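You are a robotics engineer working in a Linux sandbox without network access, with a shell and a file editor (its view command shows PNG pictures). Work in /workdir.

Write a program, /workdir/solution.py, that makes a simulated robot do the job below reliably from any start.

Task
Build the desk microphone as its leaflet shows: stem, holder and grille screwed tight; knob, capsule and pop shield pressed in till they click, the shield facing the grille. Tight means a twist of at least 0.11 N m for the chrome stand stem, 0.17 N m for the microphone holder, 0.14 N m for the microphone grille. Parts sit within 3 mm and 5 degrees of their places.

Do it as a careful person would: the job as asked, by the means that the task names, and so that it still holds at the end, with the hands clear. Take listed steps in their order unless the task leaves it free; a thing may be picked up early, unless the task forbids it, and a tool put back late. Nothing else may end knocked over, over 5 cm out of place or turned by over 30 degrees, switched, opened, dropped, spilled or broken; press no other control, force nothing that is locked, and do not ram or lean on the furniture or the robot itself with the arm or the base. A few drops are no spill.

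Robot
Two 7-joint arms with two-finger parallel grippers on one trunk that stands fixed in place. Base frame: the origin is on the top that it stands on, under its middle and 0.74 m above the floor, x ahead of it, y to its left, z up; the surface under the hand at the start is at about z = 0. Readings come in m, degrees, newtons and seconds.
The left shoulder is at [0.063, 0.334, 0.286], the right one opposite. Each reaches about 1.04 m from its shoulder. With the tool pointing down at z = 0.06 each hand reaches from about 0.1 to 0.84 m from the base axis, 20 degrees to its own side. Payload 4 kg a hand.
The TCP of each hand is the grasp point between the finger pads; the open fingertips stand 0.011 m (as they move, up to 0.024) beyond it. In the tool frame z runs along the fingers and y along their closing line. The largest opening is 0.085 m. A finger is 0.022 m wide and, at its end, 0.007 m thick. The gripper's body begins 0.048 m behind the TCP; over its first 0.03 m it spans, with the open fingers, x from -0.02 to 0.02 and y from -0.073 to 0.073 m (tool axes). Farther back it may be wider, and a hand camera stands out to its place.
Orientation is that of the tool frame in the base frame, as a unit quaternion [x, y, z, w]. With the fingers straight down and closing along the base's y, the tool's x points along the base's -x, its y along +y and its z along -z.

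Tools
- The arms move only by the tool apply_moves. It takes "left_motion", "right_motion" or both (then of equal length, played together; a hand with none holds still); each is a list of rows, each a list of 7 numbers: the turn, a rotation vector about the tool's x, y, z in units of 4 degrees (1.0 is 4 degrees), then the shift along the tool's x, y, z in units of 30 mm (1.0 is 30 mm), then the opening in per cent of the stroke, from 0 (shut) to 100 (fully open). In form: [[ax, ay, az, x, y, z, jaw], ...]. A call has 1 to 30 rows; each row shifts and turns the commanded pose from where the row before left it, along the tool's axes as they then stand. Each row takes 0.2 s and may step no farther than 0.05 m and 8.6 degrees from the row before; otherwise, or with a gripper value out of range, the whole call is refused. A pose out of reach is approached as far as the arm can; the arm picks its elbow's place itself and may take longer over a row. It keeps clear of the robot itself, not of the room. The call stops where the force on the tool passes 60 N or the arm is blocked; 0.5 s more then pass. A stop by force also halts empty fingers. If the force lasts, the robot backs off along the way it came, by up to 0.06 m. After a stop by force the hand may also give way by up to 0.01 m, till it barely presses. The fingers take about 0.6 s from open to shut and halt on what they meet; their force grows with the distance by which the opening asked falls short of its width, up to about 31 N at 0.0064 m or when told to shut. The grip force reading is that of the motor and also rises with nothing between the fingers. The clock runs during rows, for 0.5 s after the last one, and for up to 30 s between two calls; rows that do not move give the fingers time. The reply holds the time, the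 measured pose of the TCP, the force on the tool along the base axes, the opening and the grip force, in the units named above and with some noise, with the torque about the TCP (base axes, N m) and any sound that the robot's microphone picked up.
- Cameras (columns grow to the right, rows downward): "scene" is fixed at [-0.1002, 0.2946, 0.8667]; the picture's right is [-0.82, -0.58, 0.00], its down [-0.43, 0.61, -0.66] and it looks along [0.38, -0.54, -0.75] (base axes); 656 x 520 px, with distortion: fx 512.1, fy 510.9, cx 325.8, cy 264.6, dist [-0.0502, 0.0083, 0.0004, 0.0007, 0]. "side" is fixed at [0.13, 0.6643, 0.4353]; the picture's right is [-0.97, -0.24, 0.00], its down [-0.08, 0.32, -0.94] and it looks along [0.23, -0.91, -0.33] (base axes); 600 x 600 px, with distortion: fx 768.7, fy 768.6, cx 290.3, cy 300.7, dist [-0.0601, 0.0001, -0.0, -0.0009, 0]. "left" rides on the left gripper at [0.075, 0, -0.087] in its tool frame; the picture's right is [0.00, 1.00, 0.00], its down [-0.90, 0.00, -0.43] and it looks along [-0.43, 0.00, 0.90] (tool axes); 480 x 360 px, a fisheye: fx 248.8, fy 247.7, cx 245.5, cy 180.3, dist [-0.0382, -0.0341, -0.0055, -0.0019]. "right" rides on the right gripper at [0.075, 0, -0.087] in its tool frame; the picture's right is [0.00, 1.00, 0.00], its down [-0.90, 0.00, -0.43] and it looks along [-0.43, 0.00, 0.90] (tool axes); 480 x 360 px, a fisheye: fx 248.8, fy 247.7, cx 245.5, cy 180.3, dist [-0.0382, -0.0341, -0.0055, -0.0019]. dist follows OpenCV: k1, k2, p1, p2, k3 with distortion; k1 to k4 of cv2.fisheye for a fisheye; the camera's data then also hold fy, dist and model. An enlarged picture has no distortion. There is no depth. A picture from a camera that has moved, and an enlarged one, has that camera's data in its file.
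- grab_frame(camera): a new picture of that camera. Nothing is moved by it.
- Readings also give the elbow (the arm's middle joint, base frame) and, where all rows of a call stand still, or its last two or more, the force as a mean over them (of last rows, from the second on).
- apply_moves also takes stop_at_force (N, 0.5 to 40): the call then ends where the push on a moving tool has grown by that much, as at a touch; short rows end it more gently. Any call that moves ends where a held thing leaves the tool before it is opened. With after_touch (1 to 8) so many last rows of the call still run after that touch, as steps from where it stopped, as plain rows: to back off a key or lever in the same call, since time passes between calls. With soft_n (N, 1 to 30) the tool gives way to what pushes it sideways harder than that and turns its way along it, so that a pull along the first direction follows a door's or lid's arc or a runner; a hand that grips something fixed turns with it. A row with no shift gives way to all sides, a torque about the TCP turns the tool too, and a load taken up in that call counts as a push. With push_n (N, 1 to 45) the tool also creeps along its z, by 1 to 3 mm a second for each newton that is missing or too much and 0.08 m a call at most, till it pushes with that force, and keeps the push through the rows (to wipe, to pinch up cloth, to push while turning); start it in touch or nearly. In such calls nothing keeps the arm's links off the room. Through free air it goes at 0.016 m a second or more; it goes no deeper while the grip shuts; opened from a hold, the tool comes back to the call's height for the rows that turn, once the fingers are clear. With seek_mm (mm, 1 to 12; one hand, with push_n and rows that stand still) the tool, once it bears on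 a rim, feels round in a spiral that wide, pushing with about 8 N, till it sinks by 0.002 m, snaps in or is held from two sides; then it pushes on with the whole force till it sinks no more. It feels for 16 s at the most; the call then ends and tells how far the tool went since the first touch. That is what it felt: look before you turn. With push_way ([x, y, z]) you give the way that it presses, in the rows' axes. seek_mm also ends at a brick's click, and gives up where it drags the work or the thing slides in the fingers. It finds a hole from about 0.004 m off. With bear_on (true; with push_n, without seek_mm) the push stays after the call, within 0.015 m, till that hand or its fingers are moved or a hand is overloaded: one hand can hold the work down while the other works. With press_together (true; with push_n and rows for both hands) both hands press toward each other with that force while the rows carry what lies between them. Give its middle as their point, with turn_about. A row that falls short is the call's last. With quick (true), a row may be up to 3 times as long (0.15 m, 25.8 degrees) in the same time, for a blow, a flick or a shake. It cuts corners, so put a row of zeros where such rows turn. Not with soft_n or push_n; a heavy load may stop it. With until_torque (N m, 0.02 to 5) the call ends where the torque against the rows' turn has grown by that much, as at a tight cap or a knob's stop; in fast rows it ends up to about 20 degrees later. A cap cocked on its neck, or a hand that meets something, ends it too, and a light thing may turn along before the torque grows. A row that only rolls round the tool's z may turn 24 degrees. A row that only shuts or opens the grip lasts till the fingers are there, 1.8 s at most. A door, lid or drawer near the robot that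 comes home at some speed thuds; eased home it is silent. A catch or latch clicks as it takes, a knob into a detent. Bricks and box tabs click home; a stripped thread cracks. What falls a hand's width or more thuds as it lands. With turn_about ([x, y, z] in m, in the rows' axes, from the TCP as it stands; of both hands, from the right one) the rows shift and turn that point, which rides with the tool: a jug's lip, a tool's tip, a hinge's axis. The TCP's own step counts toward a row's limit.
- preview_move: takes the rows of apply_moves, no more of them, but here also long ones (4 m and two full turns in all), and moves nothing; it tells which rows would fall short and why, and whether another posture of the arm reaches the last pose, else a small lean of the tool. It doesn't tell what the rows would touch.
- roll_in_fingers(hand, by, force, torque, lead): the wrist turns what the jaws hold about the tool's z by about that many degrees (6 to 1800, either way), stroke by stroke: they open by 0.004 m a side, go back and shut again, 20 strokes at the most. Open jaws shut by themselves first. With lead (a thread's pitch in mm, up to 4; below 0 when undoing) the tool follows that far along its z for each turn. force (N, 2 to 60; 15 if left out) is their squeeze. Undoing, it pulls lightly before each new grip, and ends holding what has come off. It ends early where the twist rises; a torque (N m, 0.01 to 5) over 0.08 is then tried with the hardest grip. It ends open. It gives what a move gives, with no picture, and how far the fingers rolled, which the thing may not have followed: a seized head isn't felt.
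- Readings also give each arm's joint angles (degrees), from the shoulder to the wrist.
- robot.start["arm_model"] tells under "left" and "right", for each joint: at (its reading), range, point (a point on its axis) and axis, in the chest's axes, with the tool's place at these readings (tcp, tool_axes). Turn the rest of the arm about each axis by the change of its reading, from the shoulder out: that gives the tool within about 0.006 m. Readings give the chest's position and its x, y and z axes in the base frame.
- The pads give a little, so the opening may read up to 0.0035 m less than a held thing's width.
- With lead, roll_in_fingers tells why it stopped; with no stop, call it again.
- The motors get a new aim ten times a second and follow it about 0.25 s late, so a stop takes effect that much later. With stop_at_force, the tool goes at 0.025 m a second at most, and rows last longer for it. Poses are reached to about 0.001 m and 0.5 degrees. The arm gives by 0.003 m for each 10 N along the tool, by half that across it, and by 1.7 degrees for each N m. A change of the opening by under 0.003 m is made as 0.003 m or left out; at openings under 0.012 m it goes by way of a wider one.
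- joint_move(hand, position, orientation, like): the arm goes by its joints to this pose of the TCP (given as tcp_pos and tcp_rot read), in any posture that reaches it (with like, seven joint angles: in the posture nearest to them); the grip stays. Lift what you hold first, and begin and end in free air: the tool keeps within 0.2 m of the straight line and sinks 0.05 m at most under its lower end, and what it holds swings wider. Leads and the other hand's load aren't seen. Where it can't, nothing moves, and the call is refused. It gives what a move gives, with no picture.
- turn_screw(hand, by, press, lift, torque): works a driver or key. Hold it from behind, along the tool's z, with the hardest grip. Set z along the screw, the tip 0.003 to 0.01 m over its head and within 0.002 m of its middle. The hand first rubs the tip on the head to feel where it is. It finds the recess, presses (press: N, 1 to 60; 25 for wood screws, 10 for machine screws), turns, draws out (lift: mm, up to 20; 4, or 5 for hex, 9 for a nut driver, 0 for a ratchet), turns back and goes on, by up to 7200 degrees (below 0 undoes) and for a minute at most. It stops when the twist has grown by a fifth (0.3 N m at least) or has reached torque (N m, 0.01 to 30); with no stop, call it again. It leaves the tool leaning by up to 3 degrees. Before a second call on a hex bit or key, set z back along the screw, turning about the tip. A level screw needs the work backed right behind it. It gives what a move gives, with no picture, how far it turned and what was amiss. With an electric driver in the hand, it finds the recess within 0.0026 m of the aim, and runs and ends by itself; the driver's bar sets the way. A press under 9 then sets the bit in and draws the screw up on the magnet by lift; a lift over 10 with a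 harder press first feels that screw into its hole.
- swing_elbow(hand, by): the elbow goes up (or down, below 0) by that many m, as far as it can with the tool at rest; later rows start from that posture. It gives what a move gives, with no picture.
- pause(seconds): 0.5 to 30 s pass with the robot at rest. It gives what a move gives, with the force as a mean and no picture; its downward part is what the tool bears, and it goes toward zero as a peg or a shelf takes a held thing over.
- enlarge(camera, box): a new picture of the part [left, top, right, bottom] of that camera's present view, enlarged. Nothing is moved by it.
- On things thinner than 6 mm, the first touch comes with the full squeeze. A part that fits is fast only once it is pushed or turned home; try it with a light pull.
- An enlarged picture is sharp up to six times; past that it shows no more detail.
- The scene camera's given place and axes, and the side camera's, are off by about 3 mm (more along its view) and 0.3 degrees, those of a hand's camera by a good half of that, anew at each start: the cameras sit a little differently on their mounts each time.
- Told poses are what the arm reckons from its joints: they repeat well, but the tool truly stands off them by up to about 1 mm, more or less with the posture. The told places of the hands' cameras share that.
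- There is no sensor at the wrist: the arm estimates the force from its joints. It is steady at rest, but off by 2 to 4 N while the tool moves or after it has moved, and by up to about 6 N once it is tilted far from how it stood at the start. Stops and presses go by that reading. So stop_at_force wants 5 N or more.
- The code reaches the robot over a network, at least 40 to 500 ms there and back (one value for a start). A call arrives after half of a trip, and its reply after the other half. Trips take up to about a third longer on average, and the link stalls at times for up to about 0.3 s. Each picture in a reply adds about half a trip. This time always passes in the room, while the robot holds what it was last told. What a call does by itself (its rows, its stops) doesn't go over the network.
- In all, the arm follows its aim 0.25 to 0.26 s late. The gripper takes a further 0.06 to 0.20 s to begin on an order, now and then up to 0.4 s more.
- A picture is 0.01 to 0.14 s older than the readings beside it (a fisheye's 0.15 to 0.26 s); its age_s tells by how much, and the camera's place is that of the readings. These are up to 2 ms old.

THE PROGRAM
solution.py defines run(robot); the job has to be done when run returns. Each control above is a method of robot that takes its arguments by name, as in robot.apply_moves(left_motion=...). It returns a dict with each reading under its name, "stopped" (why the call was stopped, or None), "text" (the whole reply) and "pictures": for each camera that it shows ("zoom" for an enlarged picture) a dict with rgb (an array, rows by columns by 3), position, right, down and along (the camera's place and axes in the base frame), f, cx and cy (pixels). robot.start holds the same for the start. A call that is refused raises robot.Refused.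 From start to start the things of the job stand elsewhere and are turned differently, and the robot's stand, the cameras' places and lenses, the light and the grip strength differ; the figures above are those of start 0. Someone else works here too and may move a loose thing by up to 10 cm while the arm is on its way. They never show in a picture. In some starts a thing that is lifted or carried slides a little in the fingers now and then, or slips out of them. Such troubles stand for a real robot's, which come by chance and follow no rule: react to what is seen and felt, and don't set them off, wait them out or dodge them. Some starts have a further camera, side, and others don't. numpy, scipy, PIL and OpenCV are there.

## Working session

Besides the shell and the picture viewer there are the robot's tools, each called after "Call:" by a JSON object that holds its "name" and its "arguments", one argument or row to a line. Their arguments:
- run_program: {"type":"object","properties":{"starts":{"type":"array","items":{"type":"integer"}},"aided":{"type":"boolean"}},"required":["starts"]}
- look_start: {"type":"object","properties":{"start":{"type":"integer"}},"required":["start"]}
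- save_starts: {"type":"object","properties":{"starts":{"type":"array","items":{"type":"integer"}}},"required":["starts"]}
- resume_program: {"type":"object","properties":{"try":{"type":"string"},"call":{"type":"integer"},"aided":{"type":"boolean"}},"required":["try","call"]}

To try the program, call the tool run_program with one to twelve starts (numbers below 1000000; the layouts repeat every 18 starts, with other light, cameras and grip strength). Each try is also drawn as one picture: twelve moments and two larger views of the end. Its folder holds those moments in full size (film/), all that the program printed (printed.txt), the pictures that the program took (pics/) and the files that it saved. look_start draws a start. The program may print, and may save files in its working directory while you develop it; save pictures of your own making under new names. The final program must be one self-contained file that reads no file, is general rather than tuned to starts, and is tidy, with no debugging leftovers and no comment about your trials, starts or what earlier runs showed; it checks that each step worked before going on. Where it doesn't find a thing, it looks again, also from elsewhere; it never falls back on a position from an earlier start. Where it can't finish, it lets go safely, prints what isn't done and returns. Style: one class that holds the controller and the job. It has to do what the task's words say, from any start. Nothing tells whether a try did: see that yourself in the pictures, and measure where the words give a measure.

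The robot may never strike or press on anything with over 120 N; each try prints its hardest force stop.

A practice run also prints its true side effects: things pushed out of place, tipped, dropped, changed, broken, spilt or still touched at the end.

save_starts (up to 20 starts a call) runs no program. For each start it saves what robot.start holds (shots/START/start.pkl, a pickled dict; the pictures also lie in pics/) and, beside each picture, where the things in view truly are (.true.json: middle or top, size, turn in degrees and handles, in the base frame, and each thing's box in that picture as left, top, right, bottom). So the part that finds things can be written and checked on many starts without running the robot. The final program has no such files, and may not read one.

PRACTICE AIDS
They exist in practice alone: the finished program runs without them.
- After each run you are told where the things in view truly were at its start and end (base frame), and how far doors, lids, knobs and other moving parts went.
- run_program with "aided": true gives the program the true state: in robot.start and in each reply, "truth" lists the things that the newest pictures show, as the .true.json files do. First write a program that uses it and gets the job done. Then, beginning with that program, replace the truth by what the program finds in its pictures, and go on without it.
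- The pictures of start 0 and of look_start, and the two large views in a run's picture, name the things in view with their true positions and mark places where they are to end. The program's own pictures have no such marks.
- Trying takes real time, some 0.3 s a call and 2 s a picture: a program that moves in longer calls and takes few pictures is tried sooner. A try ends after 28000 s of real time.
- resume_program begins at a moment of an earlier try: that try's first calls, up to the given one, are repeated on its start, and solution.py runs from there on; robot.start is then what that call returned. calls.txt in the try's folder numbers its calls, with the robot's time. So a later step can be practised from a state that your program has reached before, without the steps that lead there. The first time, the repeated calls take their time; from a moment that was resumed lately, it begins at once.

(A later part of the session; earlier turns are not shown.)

```bash
cd /workdir; cat src/f_find.py src/g_handle.py
```

```text
    def overview(self, way=0):
        """Pictures of the whole work area from four places high above it, with the cameras on this side."""
        views = []
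        for hand in sorted(HANDS, key=lambda hand: abs(self.tool(hand)[1, 3])):
            self.use(hand)
            for y in {"left": (0.33, 0.08), "right": (-0.17, -0.42)}[hand]:
                stations = [pose((x, y, 0.44), pointing_down(way)) for x in (0.34, 0.39)]
                if self.reach(hand, stations, [0, 5]) is not None:
                    views += [self.shoot(hand, np.array([x, y + aside, 0]), 0.17) for x in (0.17, 0.42) for aside in (-0.12, 0.12)]
        return [view for view in views if view]

    def calibrate(self, hand):
        """Learns how a camera sits on its hand by rolling it over the base; tells where that hand has the base."""
        self.use(hand)
        base, views = self.things["base"], []
        over = [pose(base[:3, 3] + height * UP, pointing_down(way)) for height in (0.16, 0.2) for way in range(0, 360, 30)]
        require(self.reach(hand, over, np.repeat([0, 3], 12)) is not None, f"the {hand} hand cannot get over the base")
        for wrist in np.sign(self.joints(hand)[6] + 0.01) * np.array([120, 0, -120]):
            if self.roll(hand, wrist):
                views.append(self.shoot(hand, middle_of("base", base), 0.1))
        require(len(views) > 1, f"the {hand} wrist has no room to roll over the base")
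        for coarsest in (0.0008, 0.0003):
            base = fit(MODELS["base"], base, views, (0.002, 0.002, 0.0003, 0.001, 0.001, 0.01),
                       mount_spread=(0.0015,) * 3 + (0.003,) * 3, coarsest=coarsest)
        require(likeness(MODELS["base"], base, views) > SURE, f"the {hand} camera does not see the base clearly")
        self.mount_error[hand] = inverse(views[0].told) @ views[0].place
        return base

    def put_base(self, place):
        """Takes the base, with all that is fitted on it, to stand level on the board at this place."""
        self.things["base"] = pose([*place[:2, 3], BOARD_TOP], frame(UP, place[:3, 0]))
        self.things.update({name: self.seat(name) for name in self.fitted})

    def seat(self, name):
        return self.things["base"] @ pose(SEATS[name].at)

    def survey(self):
        """Finds the leaflet, the base, its board and the parts, and calibrates both cameras."""
        views = []
        for way in (0, 90, 270):
            views += self.overview(way)
            seen, leaflet = find_leaflet(views)
            found, base = find_base(views, solids("leaflet", leaflet)) if seen > LIKELY else (0, None)
            if found > SURE:
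                break
        require(found > SURE, "the leaflet and the base are not to be seen")
        self.put_base(base)
        board = fit(MODELS["board"], self.things["base"] @ pose(-BASE_ON_BOARD), views, STANDING)
        cloth = find_cloth(views)
        self.clutter = [heap(cloth, 0.05)] if len(cloth) > 10 else []
        self.things.update(leaflet=leaflet, wall=pose((board[0, 3] + 0.4, 0, 0)), board=board)
        self.locate(views, ["shield", *SHAPES])
        bases = [self.calibrate(hand) for hand in sorted(HANDS, key=lambda hand: abs(self.tool(hand)[1, 3]))]
        self.put_base(blend(*bases, 0.5))
        self.things["board"] = pose([*(board + self.things["base"] - base)[:2, 3], 0], frame(UP, board[:3, 0]))

    def ground(self, points):
        """The height of what a thing would rest on at these points."""
        on_board = (np.abs(transform(inverse(self.things["board"]), points)[..., :2]) < (0.115, 0.3)).all(-1)
        on_base = np.linalg.norm((points - self.things["base"][:3, 3])[..., :2], axis=-1) < 0.08
        return on_board * BOARD_TOP + on_base * BASE_TOP

    def match_near(self, name, point, views, span):
        """The likeness and pose of a loose part that rests within a span of a point."""
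        levels = np.unique(self.ground(point + (span + 0.6 * MODELS[name].size) * CIRCLE))
        places = [resting(name, rotation, [*point[:2], level]) for rotation in attitudes(name) for level in levels]
        return best_match(MODELS[name], places, views, span, LOOSE, self.known(name, "board"))

    def match_anywhere(self, name, views):
        if name == "shield":
            place = self.things["board"] @ pose(STAND_AT)
            shown = [view for height in (0.04, DISC_AT) for view in facing(views, transform(place, height * UP), most=2)]
            place = fit(MODELS[name], place, shown, (0.003, 0.003, 0.001, 0.03, 0.03, 0.15), coarsest=0.001)
            return likeness(MODELS[name], place, shown) if shown else 0.0, place
        best, blinds = (0.0, None), self.known(name, "board", "wall", "base")
        for masks in (self.known(name, "board", "wall"), blinds):
            for point in sightings(MODELS[name], views, 0.006 + 0.7 * SHAPES[name].radius, masks)[:6]:
                shown = facing(views, point, blinds)
                if shown and best[0] < 0.38:
                    found = self.match_near(name, point, shown, 0.012 + 0.5 * MODELS[name].size)
                    best = max(best, found, key=score)
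            if best[0] > SURE:
                break
        return best

    def locate(self, views, names):
        """Finds these loose parts in pictures of the whole work area."""
        for name in names:
            self.things.pop(name, None)
        for name in names:
            seen, place = self.match_anywhere(name, views)
            if seen > LIKELY:
                self.things[name] = place

    def look_round(self, wanted):
        """Finds all loose parts anew, and looks from other sides until the wanted one is among them."""
        loose = [name for name in ["shield", *SHAPES] if name not in self.fitted]
        for way in (0, 180, 90, 270):
            self.locate(self.overview(way), loose)
            if wanted in self.things:
                return
        require(False, f"the {wanted} is not to be seen")

    def vantages(self, name, views):
        """Tool poses from which a camera sees all of a part, well away from where these pictures were taken."""
        middle, size = middle_of(name, self.things[name]), MODELS[name].size
        marks, blinds = middle + 0.6 * min(size, 0.03) * CIRCLE[::4], self.obstacles("left", name, "board", alone=True)[1:]
        tools, costs = [], []
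        for height, lead, way in product((0.1, 0.14, 0.19, 0.26), (0, -0.075, 0.06), range(0, 360, 30)):
            tool = pose(middle + (height + 0.5 * size) * UP + lead * heading(way), pointing_down(way))
            eye = (tool @ CAMERA_MOUNT)[:3, 3]
            if all(angle_between(eye - middle, view.place[:3, 3] - middle) > 22 for view in views):
                tools.append(tool)
                costs.append(15 * height + 10 * abs(lead) + 2 * hidden(eye, marks, blinds).sum())
        return np.array(tools), np.array(costs)

    def examine(self, name):
        """Looks at a loose part closely from two sides; tells whether it and its neighbours are still there."""
        if name == "shield":
            return self.examine_shield()
        tools, costs = self.vantages(name, [])
        hand = min(HANDS, key=lambda hand: (self.best_postures(hand, tools[::5], alone=True)[1] + costs[::5]).min())
        self.use(hand)
        self.set_jaws(hand, FULL_OPENING)
        model, place = MODELS[name], self.things[name]
        middle, seen, views, wide = middle_of(name, place), 0.0, [], []
        while len(views) < (3 if LIKELY < seen < CERTAIN else 2) and self.reach(hand, *self.vantages(name, views)) is not None:
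            views.append(self.shoot(hand, middle, model.size + 0.02))
            wide.append(self.shoot(hand, middle, 0.16))
            if len(views) > 1:
                place = fit(model, place, views, LOOSE)
                seen, place = max((likeness(model, place, views), place), self.match_near(name, middle, views, 0.018), key=score)
                seen, place = polished(model, seen, place, views)
        require(len(views) > 1, f"no camera can get near the {name}")
        self.seen = seen
        if seen > SURE:
            self.things[name] = self.squared(name, place, views)
        return seen > SURE and all(self.still_there(other, wide) for other in SHAPES if other != name)

    def squared(self, name, place, views):
        """A part's pose, set level on the ground where the pictures agree that it rests so."""
        tilt, middle = angle_between(place[:3, 2], UP), middle_of(name, place)
        level = min((0, BOARD_TOP, BOARD_TOP + BASE_TOP), key=lambda z: abs(middle[2] - depth_below(name, place[:3, :3]) - z))
        if min(tilt, 180 - tilt) < 4 and abs(middle[2] - MODELS[name].middle[2] - level) < 0.003:
            place = resting(name, frame(np.sign(place[2, 2]) * UP), np.array([*middle[:2], level]))
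            return fit(MODELS[name], place, views, (0.001, 0.001, 0.0003, 1e-4, 1e-4, 1e-4), coarsest=0.0002)
        return pose(place[:3, 3], frame(place[:3, 2], UP))

    def still_there(self, name, views):
        """False if pictures that show all of a loose part's place do not show the part."""
        if name in self.fitted or name not in self.things:
            return True
        model, place, blinds = MODELS[name], self.things[name], self.known(name, "board", "base")
        marks = transform(place, model.inside[::6])
        views = [view for view in views if in_sight(view, project(view, marks)).all()
                 and not hidden(view.place[:3, 3], marks, blinds + view.robot).any()]
        return not views or likeness(model, fit(model, place, views, LOOSE, coarsest=0.0006), views) > 0.1

    # ------------------------------------------------------------ picking up and setting down

    def free_grips(self, name, width, opening, grips, costs):
        """The cheapest of these grips for each way of pointing that the things round the part leave room for."""
        obstacles, spheres = self.obstacles("left", name, alone=True), hand_spheres(width, opening)
        tools, fingers = self.things[name] @ grips, slice(len(PALM), None)
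        centres = carried_by(tools, spheres)
        room = np.minimum(clearance(centres[:, fingers], spheres[fingers, 3], obstacles),
                          clearance(centres[:, :len(PALM)], PALM[:, 3], obstacles) - 0.005)
        costs = np.where(room > 0.001, costs + 300 * np.maximum(0.004 - room, 0) + 30 * np.maximum(0.02 - room, 0), np.inf)
        order = np.argsort(costs)[:np.isfinite(costs).sum()]
        order = order[np.sort(np.unique(grips[order, :3, :3].round(3).reshape(-1, 9) + 0.0, axis=0, return_index=True)[1])]
        for distance, least in ((0.015, 0.001), (0.035, 0.004), (HOVER, 0.006)):
            order = order[clearance(carried_by(backed_off(tools[order], distance), spheres), spheres[:, 3], obstacles) > least]
        return grips[order[:60]], costs[order[:60]]

    def free_spots(self, name, near):
        """Level places with room round them and over them, the handiest first."""
        grid = np.stack(np.meshgrid(np.arange(0.17, 0.48, 0.02), np.arange(-0.5, 0.45, 0.02), [0.0]), -1).reshape(-1, 3)
        grid[:, 2] = self.ground(grid)
        level = (self.ground(grid[:, None] + (MODELS[name].size + 0.008) * CIRCLE) == grid[:, 2:]).all(1)
        others = self.obstacles("left", name, "board", alone=True)[1:] + solids("board", self.things["board"])[1:]
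        room = clearance(grid[:, None] + np.outer([0.012, 0.05, 0.13, 0.22], UP), np.array([0.045, 0.045, 0.07, 0.07]), others)
        aways = np.array([np.linalg.norm((grid - arm.point[0])[:, :2], axis=1) for arm in self.arms.values()])
        usable = level & (room > 0) & ((aways > 0.27) & (aways < 0.68)).any(0)
        cost = (30 * (0.06 - room) + 1.5 * np.linalg.norm(grid - near, axis=1)
                + 2 * np.linalg.norm(grid - self.things["base"][:3, 3], axis=1))
        spots = []
        for spot in grid[usable][np.argsort(cost[usable])]:
            if len(spots) < 6 and all(np.linalg.norm(spot - other) > 0.06 for other in spots):
                spots.append(spot)
        return spots

    def places_to_set(self, hand, name, grip, width, tilt, near):
        """Poses of a part at which this hand can set it down from a grip at a tilt, the best first."""
        rotation = frame(standing_way(grip, tilt), (0.01, 1, 0.02)).T
        spots = self.free_spots(name, near)
        places = np.array([resting(name, turn(UP, way) @ rotation, spot) for spot in spots for way in range(0, 360, 20)])
        spheres = hand_spheres(width + FINGER_ROOM)
        others = self.obstacles(hand, name, "board", alone=True)[1:] + solids("board", self.things["board"])[1:]
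        room = clearance(carried_by(places @ grip, spheres), spheres[:, 3], others)
        cost = np.repeat(np.arange(len(spots)) * 0.2, 18) + np.where(room > 0.015, 30 * (0.06 - room), np.inf)
        cost += self.best_postures(hand, places @ grip, alone=True)[1]
        if tilt == 90:
            next_grip = pose(MODELS[name].middle, pointing_down(0)) @ pose(rotation=turn((0, 1, 0), 45))
            tools = np.array([pose(place[:3, 3], frame(place[:3, 2], -UP)) @ next_grip for place in places])
            room = clearance(carried_by(tools, PALM), PALM[:, 3], others)
            cost += np.where(room > 0.02, np.minimum(*[self.best_postures(side, tools, alone=True)[1] for side in HANDS]), np.inf)
        return places[np.argsort(cost)[:np.isfinite(cost).sum()]]

    def plan_pick(self, name, choices):
        """Ways to take a part with one of these sets of grips: hand, grip, posture over it, and where it goes next."""
        place = self.things[name]
        for (tilt, width, grips, costs), finger_room in ((c, room) for c in choices for room in (FINGER_ROOM, FINGER_ROOM / 2)):
            opening = min(width + finger_room, FULL_OPENING)
            grips, costs = self.free_grips(name, width, opening, grips, costs) if len(grips) else (grips, costs)
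            options = []
            for hand in HANDS if len(grips) else ():
                joints, cost = self.best_postures(hand, backed_off(place @ grips, HOVER), alone=True)
                below, reached = solve_joints(self.arms[hand], place @ grips, joints)
                cost += costs + np.where(reached, strain(self.arms[hand], below), np.inf)
                options += [(cost[k], hand, grips[k], joints[k]) for k in np.flatnonzero(np.isfinite(cost))]
            for _, hand, grip, joints in sorted(options, key=score)[:8]:
                if tilt is None or len(self.places_to_set(hand, name, grip, width, tilt, place[:3, 3])):
                    yield SimpleNamespace(hand=hand, grip=grip, joints=joints, width=width, opening=opening, tilt=tilt)

    def pick(self, name):
        """Takes a loose part and lifts it; tells how, or None if no hand gets at it."""
        for plan in self.plan_pick(name, grip_choices(name, self.things[name])):
            self.use(plan.hand)
            self.set_jaws(plan.hand, plan.opening)
            if self.travel(plan.hand, backed_off(self.things[name] @ plan.grip, HOVER), plan.joints):
                self.take(plan.hand, name, plan.grip, plan.width)
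                return plan
        return None

    def take(self, hand, name, grip, width):
        """From over a part: looks once more, closes the pads on it and lifts it."""
        model, place = MODELS[name], self.things[name]
        views = [self.shoot(hand, middle_of(name, place), model.size + 0.012)]
        place = fit(model, place, views, (0.0015, 0.0015, 0.0002, 0.002, 0.002, 0.01), coarsest=0.0003)
        require(likeness(model, place, views) > LIKELY, f"the {name} is no longer where it was")
        tool = place @ grip
        self.line(hand, backed_off(tool, HOVER))
        require(self.line(hand, tool, stop_at_force=8), f"the fingers met something on their way round the {name}")
        self.trim(hand, tool)
        held = squeezed(name, inverse(self.tool(hand)) @ place, width != GRIPS[name].width)
        self.set_jaws(hand, 0)
        self.settle()
        require(-0.005 < self.width(hand) - width < 0.003, f"the pads did not close on the {name}")
        self.load[hand] = SimpleNamespace(name=name, place=held, width=width)
        del self.things[name]
        self.line(hand, backed_off(self.aim[hand], HOVER), speed=0.1)
        self.check_load(hand)

    def check_load(self, hand):
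        """Sees how the part sits in the fingers now; it may have slid or turned between the pads."""
        load = self.load[hand]
        model = MODELS[load.name]
        self.settle()
        if self.width(hand) < max(load.width - 0.006, 0.002):
            self.load[hand] = None
        require(self.load[hand], f"the {load.name} slipped out of the fingers")
        view = self.shoot(hand, middle_of(load.name, self.tool(hand) @ load.place), model.size + 0.02)
        view.carried, pads, best = [], pose(0.013 * UP), (0.0, None)
        for drop, swing in product((0, 0.004, 0.008, 0.013, -0.004), (0, -8, 8)):
            start = shifted(view.tool @ pads @ pose(rotation=turn((0, 1, 0), swing)) @ inverse(pads) @ load.place,
                            -drop * way_out(view.tool))
            place = fit(model, start, [view], (0.001, 0.0003, 0.001, 0.003, 0.03, 0.003), view.tool[:3, :3])
            seen = likeness(model, place, [view]) * (0.9 if drop or swing else 1)
            best = max(best, (seen, place), key=score)
        require(best[0] > LIKELY, f"the {load.name} is not to be seen in the fingers")
        load.seen, load.place = best[0], inverse(view.tool) @ best[1]

    def let_go(self, hand, place):
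        """Opens the fingers from the held part, which then has this pose, and draws back."""
        load = self.load[hand]
        self.things[load.name], self.load[hand] = place, None
        self.set_jaws(hand, load.width + FINGER_ROOM)
        self.line(hand, backed_off(self.aim[hand], HOVER), speed=0.08)

    def set_down(self, hand, tilt):
        """Sets the held part down at a free spot, with its axis at this tilt."""
        load = self.load[hand]
        name, grip = load.name, inverse(load.place)
        places = self.places_to_set(hand, name, grip, load.width, tilt, self.tool(hand)[:3, 3])[:12]
        chosen = self.reach(hand, backed_off(places @ grip, 0.04), np.arange(len(places)), 0.012) if len(places) else None
        require(chosen is not None, f"there is no free spot for the {name}")
        self.check_load(hand)
        grip = inverse(load.place)
        under = overhang(name, grip[None], hand_spheres(load.width, load.width + FINGER_ROOM), tilt)[0]
        tool = shifted(places[chosen] @ grip, max(under + 0.001, 0) * UP)
        self.line(hand, backed_off(tool, 0.03))
        self.line(hand, shifted(tool, 0.004 * UP), stop_at_force=8)
        self.trim(hand, shifted(tool, 0.004 * UP))
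        self.line(hand, shifted(self.aim[hand], -0.004 * UP), speed=0.01, stop_at_force=5)
        self.settle()
        self.let_go(hand, places[chosen])

    def fetch(self, name):
        """Gets a part into a hand, held from above; a part that lies otherwise is first stood up."""
        for _ in range(8):
            if name not in self.things or not self.examine(name):
                self.look_round(name)
                continue
            plan = self.pick(name)
            require(plan, f"no hand finds room round the {name}")
            if plan.tilt is None:
                return plan.hand
            self.set_down(plan.hand, plan.tilt)
        require(False, f"the {name} does not come to stand where it can be taken")
```

```bash
cd /workdir; cat src/h_fit.py; cat dev/harness.py dev/x3.py dev/build.py dev/show.py
```

```text
    # ------------------------------------------------------------ fitting

    def sight_seat(self, hand, name):
        """Where a part's seat is, as this hand's camera has it from where it stands."""
        on = SEATS[name].on
        model, place = MODELS[on], self.things[on]
        views = [self.shoot(hand, middle_of(on, place), model.size + 0.015)]
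        sway = 0.004 if on == "body" else 0.0005
        found = fit(model, place, views, (0.0015, 0.0015, 0.0001, sway, sway, 0.01))
        self.seen = likeness(model, found, views)
        require(self.seen > LIKELY, f"the {on} is not to be seen where it should be")
        seat = found @ inverse(place) @ self.seat(name)
        if on == "base":
            self.put_base(found)
        return pose([*seat[:2, 3], self.seat(name)[2, 3]], frame(UP, self.things["base"][:3, 0]))

    def bring(self, hand, name):
        """Takes the held part to just over what takes it; tells the tool's pose with the part on its seat."""
        load, entry = self.load[hand], SEATS[name].entry
        spins = np.array([pose(rotation=turn(UP, way)) for way in ([0] if name == "shield" else range(0, 360, 15))])
        tools = self.seat(name) @ spins @ inverse(load.place)
        spheres = hand_spheres(load.width + FINGER_ROOM)
        room = clearance(carried_by(tools, spheres), spheres[:, 3], self.obstacles(hand, "base", *self.fitted))
        wrists = self.best_postures(hand, tools)[0][:, 6]
        costs = np.where(room > 0.004, 60 * (0.06 - room) + np.abs(wrists + 40) / 60, np.inf)
        chosen = self.reach(hand, [shifted(tool, (entry + 0.04) * UP) for tool in tools], costs, 0.012)
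        require(chosen is not None, f"the {hand} hand cannot bring the {name} over its seat")
        self.check_load(hand)
        require(name not in TIGHT or (angle_between(load.place[:3, 2], -UP) < 2 and np.hypot(*load.place[:2, 3]) < 0.0015),
                f"the {name} sits askew in the fingers")
        tool = self.sight_seat(hand, name) @ spins[chosen] @ inverse(load.place)
        self.line(hand, shifted(tool, (entry + 0.004) * UP), speed=0.06, stop_at_force=8)
        self.trim(hand, shifted(tool, (entry + 0.004) * UP), 0.0003)
        return tool

    def upthrust(self, hand):
        self.settle()
        return self.state[hand + "_ft_force"][2]

    def ease(self, hand, free):
        """Draws a pushing tool up till its force reads about as it did in free air."""
        for _ in range(4):
            push = self.upthrust(hand) - free
            if push > 4:
                self.call("apply_moves", **{hand + "_motion": [self.row(hand, shift=self.aim[hand][2, :3] * (push - 2) / 2400)]})
        self.aim[hand] = self.tool(hand)

    def bear_down(self, hand, force, **options):
        self.call("apply_moves", **{hand + "_motion": [self.row(hand)] * 6}, push_n=force,
                  push_way=(-self.aim[hand][2, :3]).tolist(), **options)
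        self.aim[hand] = self.tool(hand)

    def enter(self, hand, name, tool):
        """Lowers the held part till it bears on something, and feels for the way in if that is only the rim."""
        def height():
            return self.tool(hand)[2, 3] - tool[2, 3]

        self.line(hand, shifted(self.aim[hand], -(height() + 0.003) * UP), speed=0.012, stop_at_force=5)
        self.settle()
        self.note('entered', (self.tool(hand) - tool)[:3, 3] * 1000, self.state[hand + '_ft_force'])
        if height() > SEATS[name].entry - 0.0012:
            self.bear_down(hand, 10, seek_mm=3)
            self.note('sought', (self.tool(hand) - tool)[:3, 3] * 1000, self.state[hand + '_ft_force'])
        require(height() < SEATS[name].entry - 0.0012, f"the {name} does not find its way in")

    def press(self, hand, name):
        for force in (12, 18, 24, 30, 36):
            if "snap" not in self.heard:
                self.bear_down(hand, force)
                self.note('pressed', force, self.tool(hand)[:3, 3] * 1000, self.state[hand + '_ft_force'])
        require("snap" in self.heard, f"the {name} does not click in")

    def screw(self, hand, name):
        for _ in range(3):
            reply = self.call("roll_in_fingers", hand=hand, by=720, lead=PITCH_MM, force=15, torque=1.45 * TIGHT[name])
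            self.aim[hand] = self.tool(hand)
            self.note('rolled', reply['fingers rolled'], reply['strokes'], self.tool(hand)[:3, 3] * 1000)
            if reply["stopped"]:
                break
        require("torque asked for" in (reply["stopped"] or ""), f"the {name} does not come tight")

    def fit_part(self, name):
        hand = self.fetch(name)
        self.checkpoint(name + 'held')
        tool = self.bring(hand, name)
        free, self.heard = self.upthrust(hand), ""
        self.seat_tool, self.hand = tool, hand; self.checkpoint(name + 'over')
        self.enter(hand, name, tool)
        if name in CLICKING:
            self.press(hand, name)
        self.ease(hand, free)
        if name in TIGHT:
            self.screw(hand, name)
        self.note('done', (self.tool(hand) - tool)[:3, 3] * 1000)
        self.let_go(hand, self.seat(name))
        self.fitted.append(name)
        self.shoot(hand, middle_of(name, self.seat(name)), MODELS[name].size + 0.02)
        self.checkpoint(name)

    def examine_shield(self):
        return True

# ---- dev harness
import pickle, os, time as _time, traceback
np.set_printoptions(precision=2, suppress=True, linewidth=200)
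class Dev(MicrophoneBuilder):
    ncalls = 0; shots = []; tag = ''; log = None
    def note(self, *a):
        print(f'[{self.ncalls} {self.state["time"]:.0f}s]', *a, file=Dev.log, flush=True)
    def call(self, control, **arguments):
        self.ncalls += 1
        try:
            r = super().call(control, **arguments)
        except self.robot.Refused as e:
            self.ncalls -= 1
            self.note('REFUSED', control, str(e)[:200]); raise
        if 'truth' in r: self.truth = {**getattr(self, 'truth', {}), **{t['name']: t for t in r['truth']}} if isinstance(r['truth'], list) else r['truth']
        opts = {k: v for k, v in arguments.items() if not k.endswith('motion') and k not in ('like', 'orientation', 'position', 'box', 'push_way')}
        extra = [l for l in r.get('text', '').split('\n') if any(w in l.lower() for w in ('sound', 'heard', 'click', 'thud', 'crack'))]
        if r.get('stopped') or extra or control == 'roll_in_fingers' or 'seek_mm' in arguments:
            self.note(control, opts, 'STOP:', (r.get('stopped') or '').split(';')[0][:150], extra)
        print(self.ncalls, control, opts, r.get('text', '')[:1500], file=Dev.full, flush=True)
        return r
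    def shoot(self, hand, point, radius):
        v = super().shoot(hand, point, radius)
        if v is not None:
            Dev.shots.append(dict(rgb=v.rgb, f=v.f, centre=v.centre, told=v.told, tool=v.tool, opening=v.opening, hand=hand, carried=v.carried,
                                  tag=self.tag, call=self.ncalls, err=self.mount_error[hand], point=point))
        return v
    def checkpoint(self, name):
        d = {k: v for k, v in vars(self).items() if k not in ('robot', 'clutter')}
        d['state'] = {k: v for k, v in d['state'].items() if k != 'pictures'}
        d['cloth'] = [c.corners for c in self.clutter]
        pickle.dump(d, open(f'ck_{name}.pkl', 'wb')); self.note('ck', name)
    def check_load(self, hand):
        before = self.load[hand].place
        super().check_load(hand); l = self.load[hand]
        self.note('load', l.name, 'seen %.2f' % l.seen, 'foot', l.place[:3, 3] * 1000, 'axis', np.degrees(l.place[:2, 2]), 'moved %.2f mm %.1f deg' % (gap(before, l.place)[0] * 1000, gap(before, l.place)[1]), 'w %.1f' % (self.width(hand) * 1000))
    def examine(self, name):
        self.tag = name; r = super().examine(name)
        self.note('examine', name, r, 'seen %.2f' % self.seen, *((middle_of(name, self.things[name]) * 1000, 'tilt %.1f' % angle_between(self.things[name][:3, 2], UP)) if name in self.things else ()))
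        return r
    def pick(self, *a, **k):
        r = super().pick(*a, **k); self.note('picked', r and (r.hand, r.tilt, r.width, r.opening)); return r
    def sight_seat(self, hand, name):
        old = self.seat(name); r = super().sight_seat(hand, name); self.note('seat', name, (r - old)[:3, 3] * 1000, 'seen %.2f' % self.seen); return r
    def look_round(self, wanted):
        self.note('look_round', wanted); self.tag = 'survey'; return super().look_round(wanted)

def begin(robot):
    Dev.log = open('log.txt', 'w'); Dev.full = open('full.txt', 'w')
    if robot.start['time'] > 0:
        d = pickle.load(open(open('/workdir/dev/resume.txt').read().strip(), 'rb'))
        b = Dev.__new__(Dev); vars(b).update(d); b.robot = robot; b.clutter = [heap(c, 0.05) for c in d['cloth']]
        b.state.update(robot.start); return b, True
    return Dev(robot), False

def run(robot):
    b, resumed = begin(robot)
    try:
        script(b, resumed)
    except Exception:
        b.note(traceback.format_exc()); print(traceback.format_exc().strip().split('\n')[-1])
    finally:
        pickle.dump(dict(views=Dev.shots), open('data.pkl', 'wb'))

def script(b, resumed):
    if not resumed:
        b.tag = 'survey'; b.survey(); b.checkpoint('survey')
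    for name in SEATS:
        if name not in b.fitted:
            b.fit_part(name)
import sys,glob
src=''.join(open(f).read() for f in sorted(glob.glob('/workdir/src/[a-y]*_*.py')))
tail=open('/workdir/dev/harness.py').read()+open(sys.argv[1]).read() if len(sys.argv)>1 else open('/workdir/src/z_run.py').read()
open('/workdir/solution.py','w').write(src+tail)
import pickle, numpy as np, cv2, glob
def load(pat):
    return {int(f.split('start')[1].split('/')[0]):pickle.load(open(f,'rb')) for f in sorted(glob.glob(f'/workdir/runs/{pat}/data.pkl'))}
def mont(ims,n,S,out='/tmp/a.png',labels=None):
    ims=[cv2.resize(i,(S,S),interpolation=cv2.INTER_AREA if i.shape[0]>S else cv2.INTER_CUBIC) for i in ims]
    if labels:
        for i,l in zip(ims,labels): cv2.putText(i,str(l),(3,14),0,0.45,(255,255,0),1)
    while len(ims)%n: ims.append(ims[0]*0)
    cv2.imwrite(out,np.vstack([np.hstack(ims[i:i+n]) for i in range(0,len(ims),n)])[...,::-1])
def src():
    g={}
    exec(compile(''.join(open(f).read() for f in sorted(glob.glob('/workdir/src/[a-y]*_*.py'))),'src','exec'),g); return g
globals().update({k:v for k,v in src().items() if not k.startswith('__')})
np.set_printoptions(precision=3,suppress=True,linewidth=170)
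def views(d,*tags,hand=None,err=None):
    out=[SimpleNamespace(**{'carried':[],**v,'blurred':{},'covered':None}) for v in d['views'] if v['tag'] in tags and hand in(None,v['hand'])]
    for v in out: v.place=v.told@(err[v.hand] if err else np.eye(4))
    return out
def draw(v,m,place,S=1,spacing=0.001,col=(0,255,0),im=None,crop=None):
    if im is None: im=cv2.resize(v.rgb,None,fx=S,fy=S,interpolation=cv2.INTER_CUBIC)
    P,u,n=outline(m,place,v,spacing)
    for p in (u+0.5)*S-0.5: cv2.circle(im,tuple(np.round(p*16).astype(int)),10,col,-1,cv2.LINE_AA,4)
    if crop:
        c=(project(v,transform(place,m.middle))*S).astype(int); h=int(crop/pixel_size(v,place[:3,3])*S)
        im=cv2.getRectSubPix(im,(2*h,2*h),(float(c[0]),float(c[1])))
    return im
def shots(run,*calls):
    d=pickle.load(open(glob.glob(f'/workdir/runs/{run}*/data.pkl')[0],'rb'))
    out=[SimpleNamespace(**{**v,'blurred':{},'covered':None,'robot':[]}) for v in d['views'] if not calls or v['call'] in calls]
    for v in out: v.place=v.told@v.err
    return out
def builder(run,ck):
    d=pickle.load(open(glob.glob(f'/workdir/runs/{run}*/ck_{ck}.pkl')[0],'rb')); b=MicrophoneBuilder.__new__(MicrophoneBuilder); vars(b).update(d); b.clutter=[heap(c,0.05) for c in d['cloth']]; return b
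```

View /workdir/start0/pics/000_scene.png

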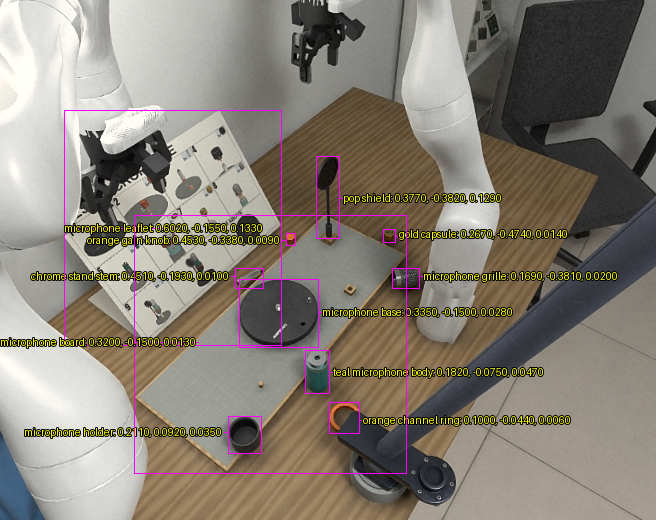

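```bash
cd /workdir; ls runs | tail -20; ls runs/016_start6; cat runs/016_start6/log.txt | cut -c1-220
```

```text
008_start32
008_start33
008_start34
008_start35
009_start11
009_start8
010_start11
011_start11
012_start11
012_start17
012_start6
012_start8
013_start11
013_start6
014_start6
015_start6
016_start11
016_start17
016_start6
016_start8
calls.txt
ck_body.pkl
ck_bodyheld.pkl
ck_bodyover.pkl
ck_capsule.pkl
ck_capsuleheld.pkl
ck_capsuleover.pkl
ck_grilleheld.pkl
ck_grilleover.pkl
ck_holder.pkl
ck_holderheld.pkl
ck_holderover.pkl
ck_knob.pkl
ck_knobheld.pkl
ck_knobover.pkl
ck_ring.pkl
ck_ringheld.pkl
ck_ringover.pkl
ck_stem.pkl
ck_stemheld.pkl
ck_stemover.pkl
ck_survey.pkl
data.pkl
film
film.png
full.txt
log.txt
pics
printed.txt
solution.py
[52 119s] ck survey
[65 138s] examine knob True seen 0.67 [ 258.67 -262.28   20.55] tilt 0.0
[77 156s] load knob seen 0.74 foot [-0.4   0.21 26.12] axis [-0.07 -0.  ] moved 0.90 mm 0.0 deg w 21.5
[77 156s] picked ('left', None, 0.022, 0.034)
[77 156s] ck knobheld
[82 163s] load knob seen 0.64 foot [-0.29  0.17 25.99] axis [ 0.07 -0.01] moved 0.16 mm 0.1 deg w 21.5
[83 163s] seat knob [ 0.49 -0.26  0.  ] seen 0.68
[85 168s] ck knobover
[86 170s] apply_moves {'stop_at_force': 5} STOP: stopped in row 5 (left hand): the force on the tool changed by as much as was asked []
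[87 171s] entered [0.04 0.14 7.7 ] [0.4, -0.9, 1.9]
[88 175s] apply_moves {'push_n': 10, 'seek_mm': 3} STOP: stopped in row 6 (left hand): it sank and bears again, or is held from two sides []
[88 175s] sought [-0.26 -0.06  1.2 ] [0.2, -0.2, 0.5]
[89 177s] pressed 12 [ 295.8 -102.3   61.4] [-1.5, 3.1, 11.7]
[90 179s] apply_moves {'push_n': 18} STOP:  ['heard: snap']
[90 179s] pressed 18 [ 295.9 -102.    60.2] [-2.4, 4.2, 16.9]
[95 184s] done [-0.16  0.14 -0.2 ]
[99 189s] ck knob
[111 209s] examine stem False seen 0.15 [642.25 575.27  32.02] tilt 2.6
[111 209s] look_round stem
[156 292s] examine stem False seen 0.20 [ 373.42 -272.12   10.9 ] tilt 95.5
[156 292s] look_round stem
[190 347s] examine stem True seen 0.50 [210.06 144.11  21.  ] tilt 89.8
[202 367s] load stem seen 0.36 foot [-23.65   0.22  35.06] axis [49.63 -0.04] moved 0.67 mm 0.0 deg w 18.5
[202 367s] picked ('left', 0, 0.018, 0.03)
[209 381s] load stem seen 0.54 foot [-23.96   0.18  35.31] axis [49.7  -0.02] moved 0.40 mm 0.1 deg w 18.5
[230 411s] examine stem True seen 0.51 [369.96 139.12  43.82] tilt 0.0
[247 434s] load stem seen 0.45 foot [-0.94  0.15 54.12] axis [ 0.12 -0.03] moved 0.75 mm 0.0 deg w 18.5
[247 434s] picked ('left', None, 0.018, 0.03)
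[247 434s] ck stemheld
[251 442s] load stem seen 0.51 foot [-0.75  0.11 53.59] axis [ 0.42 -0.  ] moved 0.56 mm 0.3 deg w 18.5
[252 442s] seat stem [-0.34  0.24  0.  ] seen 0.62
[260 453s] ck stemover
[261 455s] apply_moves {'stop_at_force': 5} STOP: stopped in row 6 (left hand): the force on the tool changed by as much as was asked []
[262 456s] entered [-0.13  0.09  5.11] [-0.4, -0.8, 1.0]
[263 504s] roll_in_fingers {'hand': 'left', 'by': 720, 'lead': 2.0, 'force': 15, 'torque': 0.1595} STOP:  []
[263 504s] rolled 720.0 5 [335.4 -49.5  87. ]
[264 542s] roll_in_fingers {'hand': 'left', 'by': 720, 'lead': 2.0, 'force': 15, 'torque': 0.1595} STOP: the twist at the wrist rose to the torque asked for []
[264 542s] rolled 341.0 4 [335.4 -49.2  85.9]
[264 542s] done [-0.53  0.99  0.31]
[268 546s] ck stem
[281 572s] examine holder True seen 0.83 [250.09 241.88  34.85] tilt 0.0
[298 596s] load holder seen 0.79 foot [-0.39  0.09 43.55] axis [0.02 0.03] moved 0.92 mm 0.1 deg w 50.8
[298 596s] picked ('right', None, 0.051, 0.063)
[298 596s] ck holderheld
[302 602s] load holder seen 0.76 foot [-0.42  0.14 43.56] axis [ 0.04 -0.  ] moved 0.06 mm 0.0 deg w 50.8
[303 602s] seat holder [-0.5  -0.13  0.  ] seen 0.56
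[305 607s] ck holderover
[306 609s] apply_moves {'stop_at_force': 5} STOP: stopped in row 6 (right hand): the force on the tool changed by as much as was asked []
[307 610s] entered [-0.14 -0.2   4.54] [-0.8, 0.1, 1.5]
[308 662s] roll_in_fingers {'hand': 'right', 'by': 720, 'lead': 2.0, 'force': 15, 'torque': 0.2465} STOP:  []
[308 662s] rolled 720.0 5 [334.5 -50.3 133.3]
[309 714s] roll_in_fingers {'hand': 'right', 'by': 720, 'lead': 2.0, 'force': 15, 'torque': 0.2465} STOP: the twist at the wrist rose to the torque asked for []
[309 714s] rolled 351.0 5 [335.3 -50.1 132.9]
[309 714s] done [-0.14  0.1   2.34]
[313 718s] ck holder
[324 733s] examine body True seen 0.72 [126.7   -0.89  20.86] tilt 89.6
[340 763s] load body seen 0.59 foot [46.02 -0.07 -1.16] axis [-55.34   0.16] moved 0.26 mm 0.2 deg w 41.3
[340 763s] picked ('right', 90, 0.042, 0.054000000000000006)
[346 772s] load body seen 0.63 foot [46.02 -0.04 -1.15] axis [-55.32   0.18] moved 0.03 mm 0.1 deg w 41.3
[367 799s] examine body True seen 0.73 [370.23 139.31  32.48] tilt 89.3
[379 820s] load body seen 0.22 foot [-34.43  -0.04  45.21] axis [40.74 -0.02] moved 0.57 mm 0.1 deg w 41.5
[379 820s] picked ('right', 0, 0.042, 0.054000000000000006)
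[387 833s] load body seen 0.26 foot [-34.38  -0.03  45.18] axis [40.73 -0.03] moved 0.06 mm 0.0 deg w 41.5
[410 865s] examine body True seen 0.46 [370.37 140.75  58.08] tilt 0.0
[422 884s] load body seen 0.78 foot [-0.13 -0.15 81.93] axis [0.34 0.21] moved 0.32 mm 0.3 deg w 41.5
[422 884s] picked ('right', None, 0.042, 0.054000000000000006)
[422 884s] ck bodyheld
[426 891s] load body seen 0.77 foot [-0.03 -0.23 82.03] axis [0.24 0.27] moved 0.17 mm 0.1 deg w 41.5
[427 891s] seat body [0.08 0.26 0.  ] seen 0.72
[435 902s] ck bodyover
[436 904s] apply_moves {'stop_at_force': 5} STOP: stopped in row 6 (right hand): the force on the tool changed by as much as was asked []
[437 905s] entered [ 0.12  0.2  26.27] [-2.6, 1.0, -1.4]
[437 905s] done [ 0.12  0.2  26.27]
[441 910s] ck body
[454 937s] examine ring True seen 0.78 [ 129.67 -132.12    6.24] tilt 0.0
[466 958s] load ring seen 0.78 foot [-0.46  0.14 21.99] axis [-0.08  0.19] moved 0.42 mm 0.2 deg w 54.5
[466 958s] picked ('left', None, 0.056, 0.068)
[466 958s] ck ringheld
[471 966s] load ring seen 0.78 foot [-0.61  0.14 22.19] axis [0.06 0.22] moved 0.25 mm 0.1 deg w 54.5
[472 966s] seat ring [1.15 0.3  0.  ] seen 0.56
[480 978s] ck ringover
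[481 980s] apply_moves {'stop_at_force': 5} STOP: stopped in row 5 (left hand): the force on the tool changed by as much as was asked []
[482 981s] entered [ 0.47 -0.33 53.81] [-0.9, -1.2, -1.1]
[483 986s] apply_moves {'push_n': 10, 'seek_mm': 3} STOP: stopped in row 6 (left hand): it sank and bears again, or is held from two sides []
[483 986s] sought [-0.33  0.17  0.11] [-0.1, 1.5, 1.2]
[484 987s] done [-0.33  0.17  0.21]
[488 991s] ck ring
[501 1008s] examine capsule True seen 0.62 [ 314.91 -211.3    25.72] tilt 0.0
[520 1034s] load capsule seen 0.63 foot [ 1.41  0.17 34.6 ] axis [ 0.64 -0.  ] moved 0.63 mm 0.8 deg w 24.0
[520 1034s] picked ('left', None, 0.0245, 0.036500000000000005)
[520 1034s] ck capsuleheld
[524 1044s] load capsule seen 0.56 foot [ 1.15  0.2  35.26] axis [0.38 0.01] moved 0.70 mm 0.3 deg w 24.0
[525 1044s] seat capsule [0.84 0.06 0.  ] seen 0.42
[533 1055s] ck capsuleover
[534 1057s] apply_moves {'stop_at_force': 5} STOP: stopped in row 7 (left hand): the force on the tool changed by as much as was asked []
[535 1058s] entered [0.6  0.   2.35] [-1.4, -0.7, 0.4]
[536 1060s] pressed 12 [335.1 -50.2 225.3] [-3.1, 1.4, 12.1]
[537 1062s] pressed 18 [335.3 -50.3 225. ] [-3.8, 2.4, 18.8]
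[538 1064s] apply_moves {'push_n': 24} STOP:  ['heard: snap']
[538 1064s] pressed 24 [335.2 -50.6 223.7] [-4.1, 3.2, 24.0]
[545 1072s] done [ 0.7  -0.8   0.75]
[549 1076s] ck capsule
[563 1103s] examine grille True seen 0.61 [ 309.1  -325.64   33.13] tilt 89.5
[580 1132s] load grille seen 0.76 foot [-17.8    0.31  30.44] axis [40.3   0.02] moved 0.56 mm 0.3 deg w 41.5
[580 1132s] picked ('right', 0, 0.041, 0.053000000000000005)
[591 1153s] load grille seen 0.63 foot [-17.93   0.3   30.76] axis [40.39  0.02] moved 0.35 mm 0.1 deg w 41.5
[609 1183s] examine grille True seen 0.57 [ 309.31 -440.82   25.83] tilt 0.0
[626 1208s] load grille seen 0.69 foot [ 0.49 -0.02 37.17] axis [ 0.74 -0.09] moved 0.68 mm 0.7 deg w 40.8
[626 1208s] picked ('right', None, 0.041, 0.053000000000000005)
[626 1208s] ck grilleheld
[633 1221s] load grille seen 0.63 foot [ 0.93  0.04 35.84] axis [ 1.1  -0.02] moved 1.40 mm 0.4 deg w 40.8
[634 1221s] seat grille [0.39 0.13 0.  ] seen 0.30
[636 1226s] ck grilleover
[637 1228s] apply_moves {'stop_at_force': 5} STOP: stopped in row 7 (right hand): the force on the tool changed by as much as was asked []
[638 1230s] entered [0.54 0.09 4.89] [-0.7, 0.0, 0.9]
[639 1284s] roll_in_fingers {'hand': 'right', 'by': 720, 'lead': 2.0, 'force': 15, 'torque': 0.203} STOP:  []
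[639 1284s] rolled 720.0 5 [333.4 -50.4 230.8]
[640 1348s] roll_in_fingers {'hand': 'right', 'by': 720, 'lead': 2.0, 'force': 15, 'torque': 0.203} STOP:  []
[640 1348s] rolled 720.0 5 [332.8 -49.5 232.1]
[641 1411s] roll_in_fingers {'hand': 'right', 'by': 720, 'lead': 2.0, 'force': 15, 'torque': 0.203} STOP:  []
[641 1411s] rolled 720.0 5 [334.1 -50.  233. ]
[641 1411s] Traceback (most recent call last):
  File "solution.py", line 1740, in run
    script(b, resumed)
    ~~~~~~^^^^^^^^^^^^
  File "solution.py", line 1751, in script
    b.fit_part(name)
    ~~~~~~~~~~^^^^^^
  File "solution.py", line 1672, in fit_part
    self.screw(hand, name)
    ~~~~~~~~~~^^^^^^^^^^^^
  File "solution.py", line 1659, in screw
    require("torque asked for" in (reply["stopped"] or ""), f"the {name} does not come tight")
    ~~~~~~~^^^^^^^^^^^^^^^^^^^^^^^^^^^^^^^^^^^^^^^^^^^^^^^^^^^^^^^^^^^^^^^^^^^^^^^^^^^^^^^^^^^
  File "solution.py", line 1007, in require
    raise RuntimeError(otherwise)
RuntimeError: the grille does not come tight
```

View /workdir/runs/016_start6/film.png

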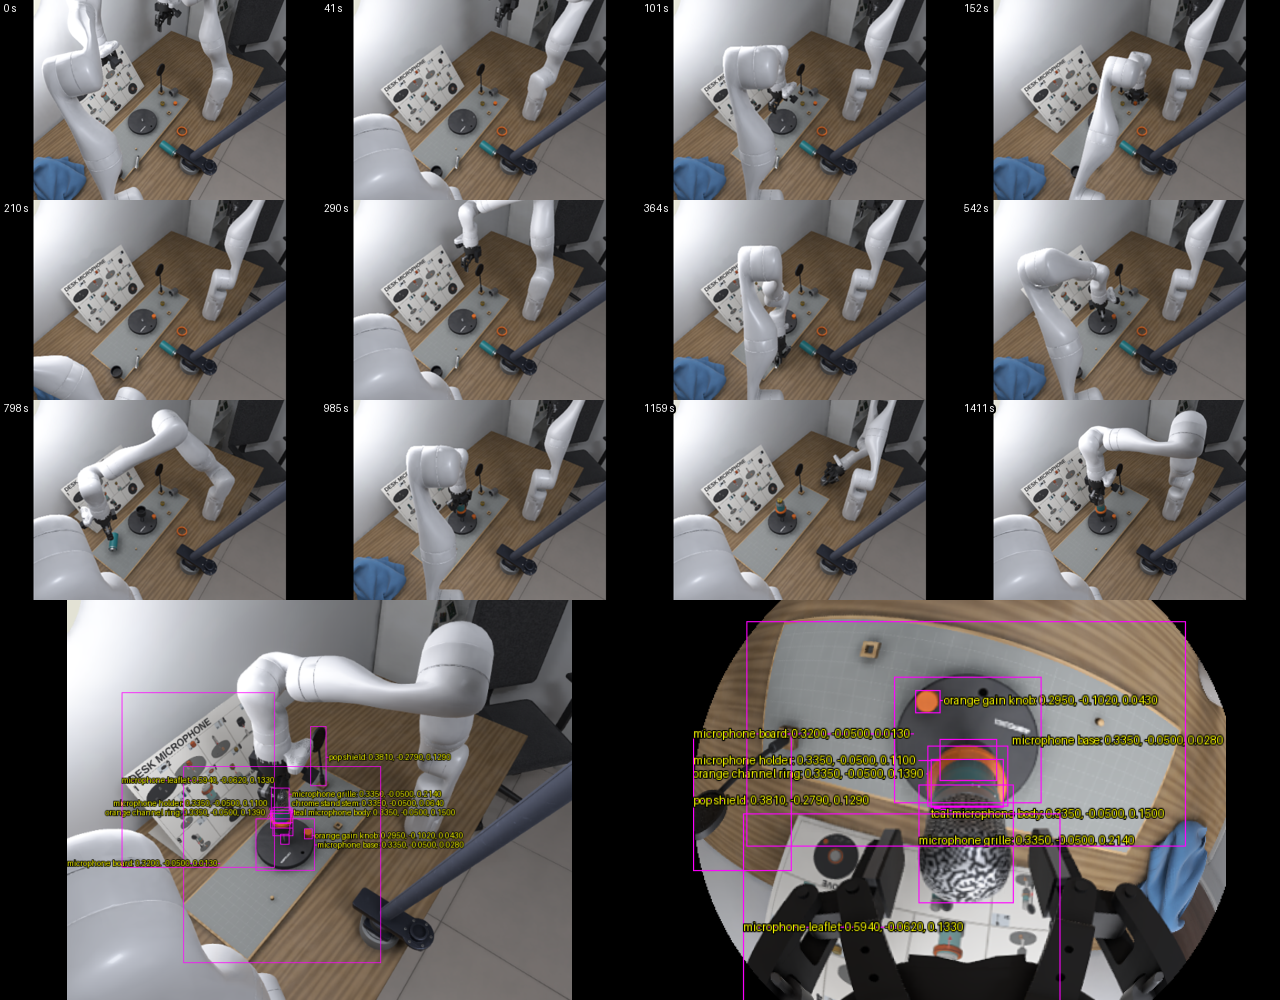

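```bash
cd /workdir; cat runs/016_start6/printed.txt | cut -c1-300 | tail -40; ls runs/016_start6/film; ls runs/001* runs/002* | head -40; grep -n "^641 " -A32 runs/016_start6/full.txt | cut -c1-300
```

```text
RuntimeError: the grille does not come tight
00_0s.png
01_41s.png
02_101s.png
03_152s.png
04_210s.png
05_290s.png
06_364s.png
07_542s.png
08_798s.png
09_985s.png
10_1159s.png
11_1411s.png
runs/002_start10:
calls.txt
film
film.png
pics
printed.txt
solution.py
z0.png
z1.png
z2.png
z3.png
z4.png
10068:641 roll_in_fingers {'hand': 'right', 'by': 720, 'lead': 2.0, 'force': 15, 'torque': 0.203} time: 1410.9
10069-left_tcp_pos: [0.2001, 0.6602, 0.4001]
10070-left_tcp_rot: [0.259, 0.966, 0.0, 0.001]
10071-left_ft_force: [0.1, -2.1, -1.4]
10072-left_mean force: [0.02, -2.12, -1.33]
10073-left_moment: [0.28, -0.07, -0.02]
10074-left_gripper_width: 0.0367
10075-left_grasp_force: 0.1
10076-left_joint angles: [-63.5, 5.9, 4.3, 83.1, -0.5, 91.0, -82.2]
10077-left_elbow: [0.0753, 0.3721, 0.704]
10078-right_tcp_pos: [0.3341, -0.05, 0.233]
10079-right_tcp_rot: [-0.133, 0.991, -0.003, 0.002]
10080-right_ft_force: [1.0, 0.2, 0.5]
10081-right_mean force: [1.03, 0.37, 0.5]
10082-right_moment: [-0.1, 0.18, 0.03]
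10083-right_gripper_width: 0.0607
10084-right_grasp_force: 0.0
10085-right_joint angles: [97.7, 31.2, 78.4, 104.0, -31.9, 71.9, -175.1]
10086-right_elbow: [0.04, -0.107, 0.6419]
10087-chest position: [0.0, 0.0001, 0.2857]
10088-chest axes: [[1.0, 0.0, 0.0], [0.0, 1.0, 0.0], [0.0, 0.0, 1.0]]
10089-fingers rolled: 720.0
10090-strokes: 5ls: cannot access 'runs/001*': No such file or directory
```

```bash
cd /workdir; python3 -c "
import cv2,glob
for f in sorted(glob.glob('runs/002_start10/z*.png')): print(f, cv2.imread(f).shape)
"; ls runs | head -30; ls pics | head
```

```text
runs/002_start10/z0.png (521, 656, 3)
runs/002_start10/z1.png (521, 656, 3)
runs/002_start10/z2.png (521, 656, 3)
runs/002_start10/z3.png (521, 656, 3)
runs/002_start10/z4.png (521, 656, 3)
002_start10
003_start10
004_start10
005_start0
007_start0
007_start1
007_start10
007_start2
007_start4
007_start7
008_start21
008_start23
008_start24
008_start26
008_start27
008_start29
008_start30
008_start31
008_start32
008_start33
008_start34
008_start35
009_start11
009_start8
010_start11
011_start11
012_start11
012_start17
012_start6
012_start8
```

View /workdir/runs/002_start10/z0.png

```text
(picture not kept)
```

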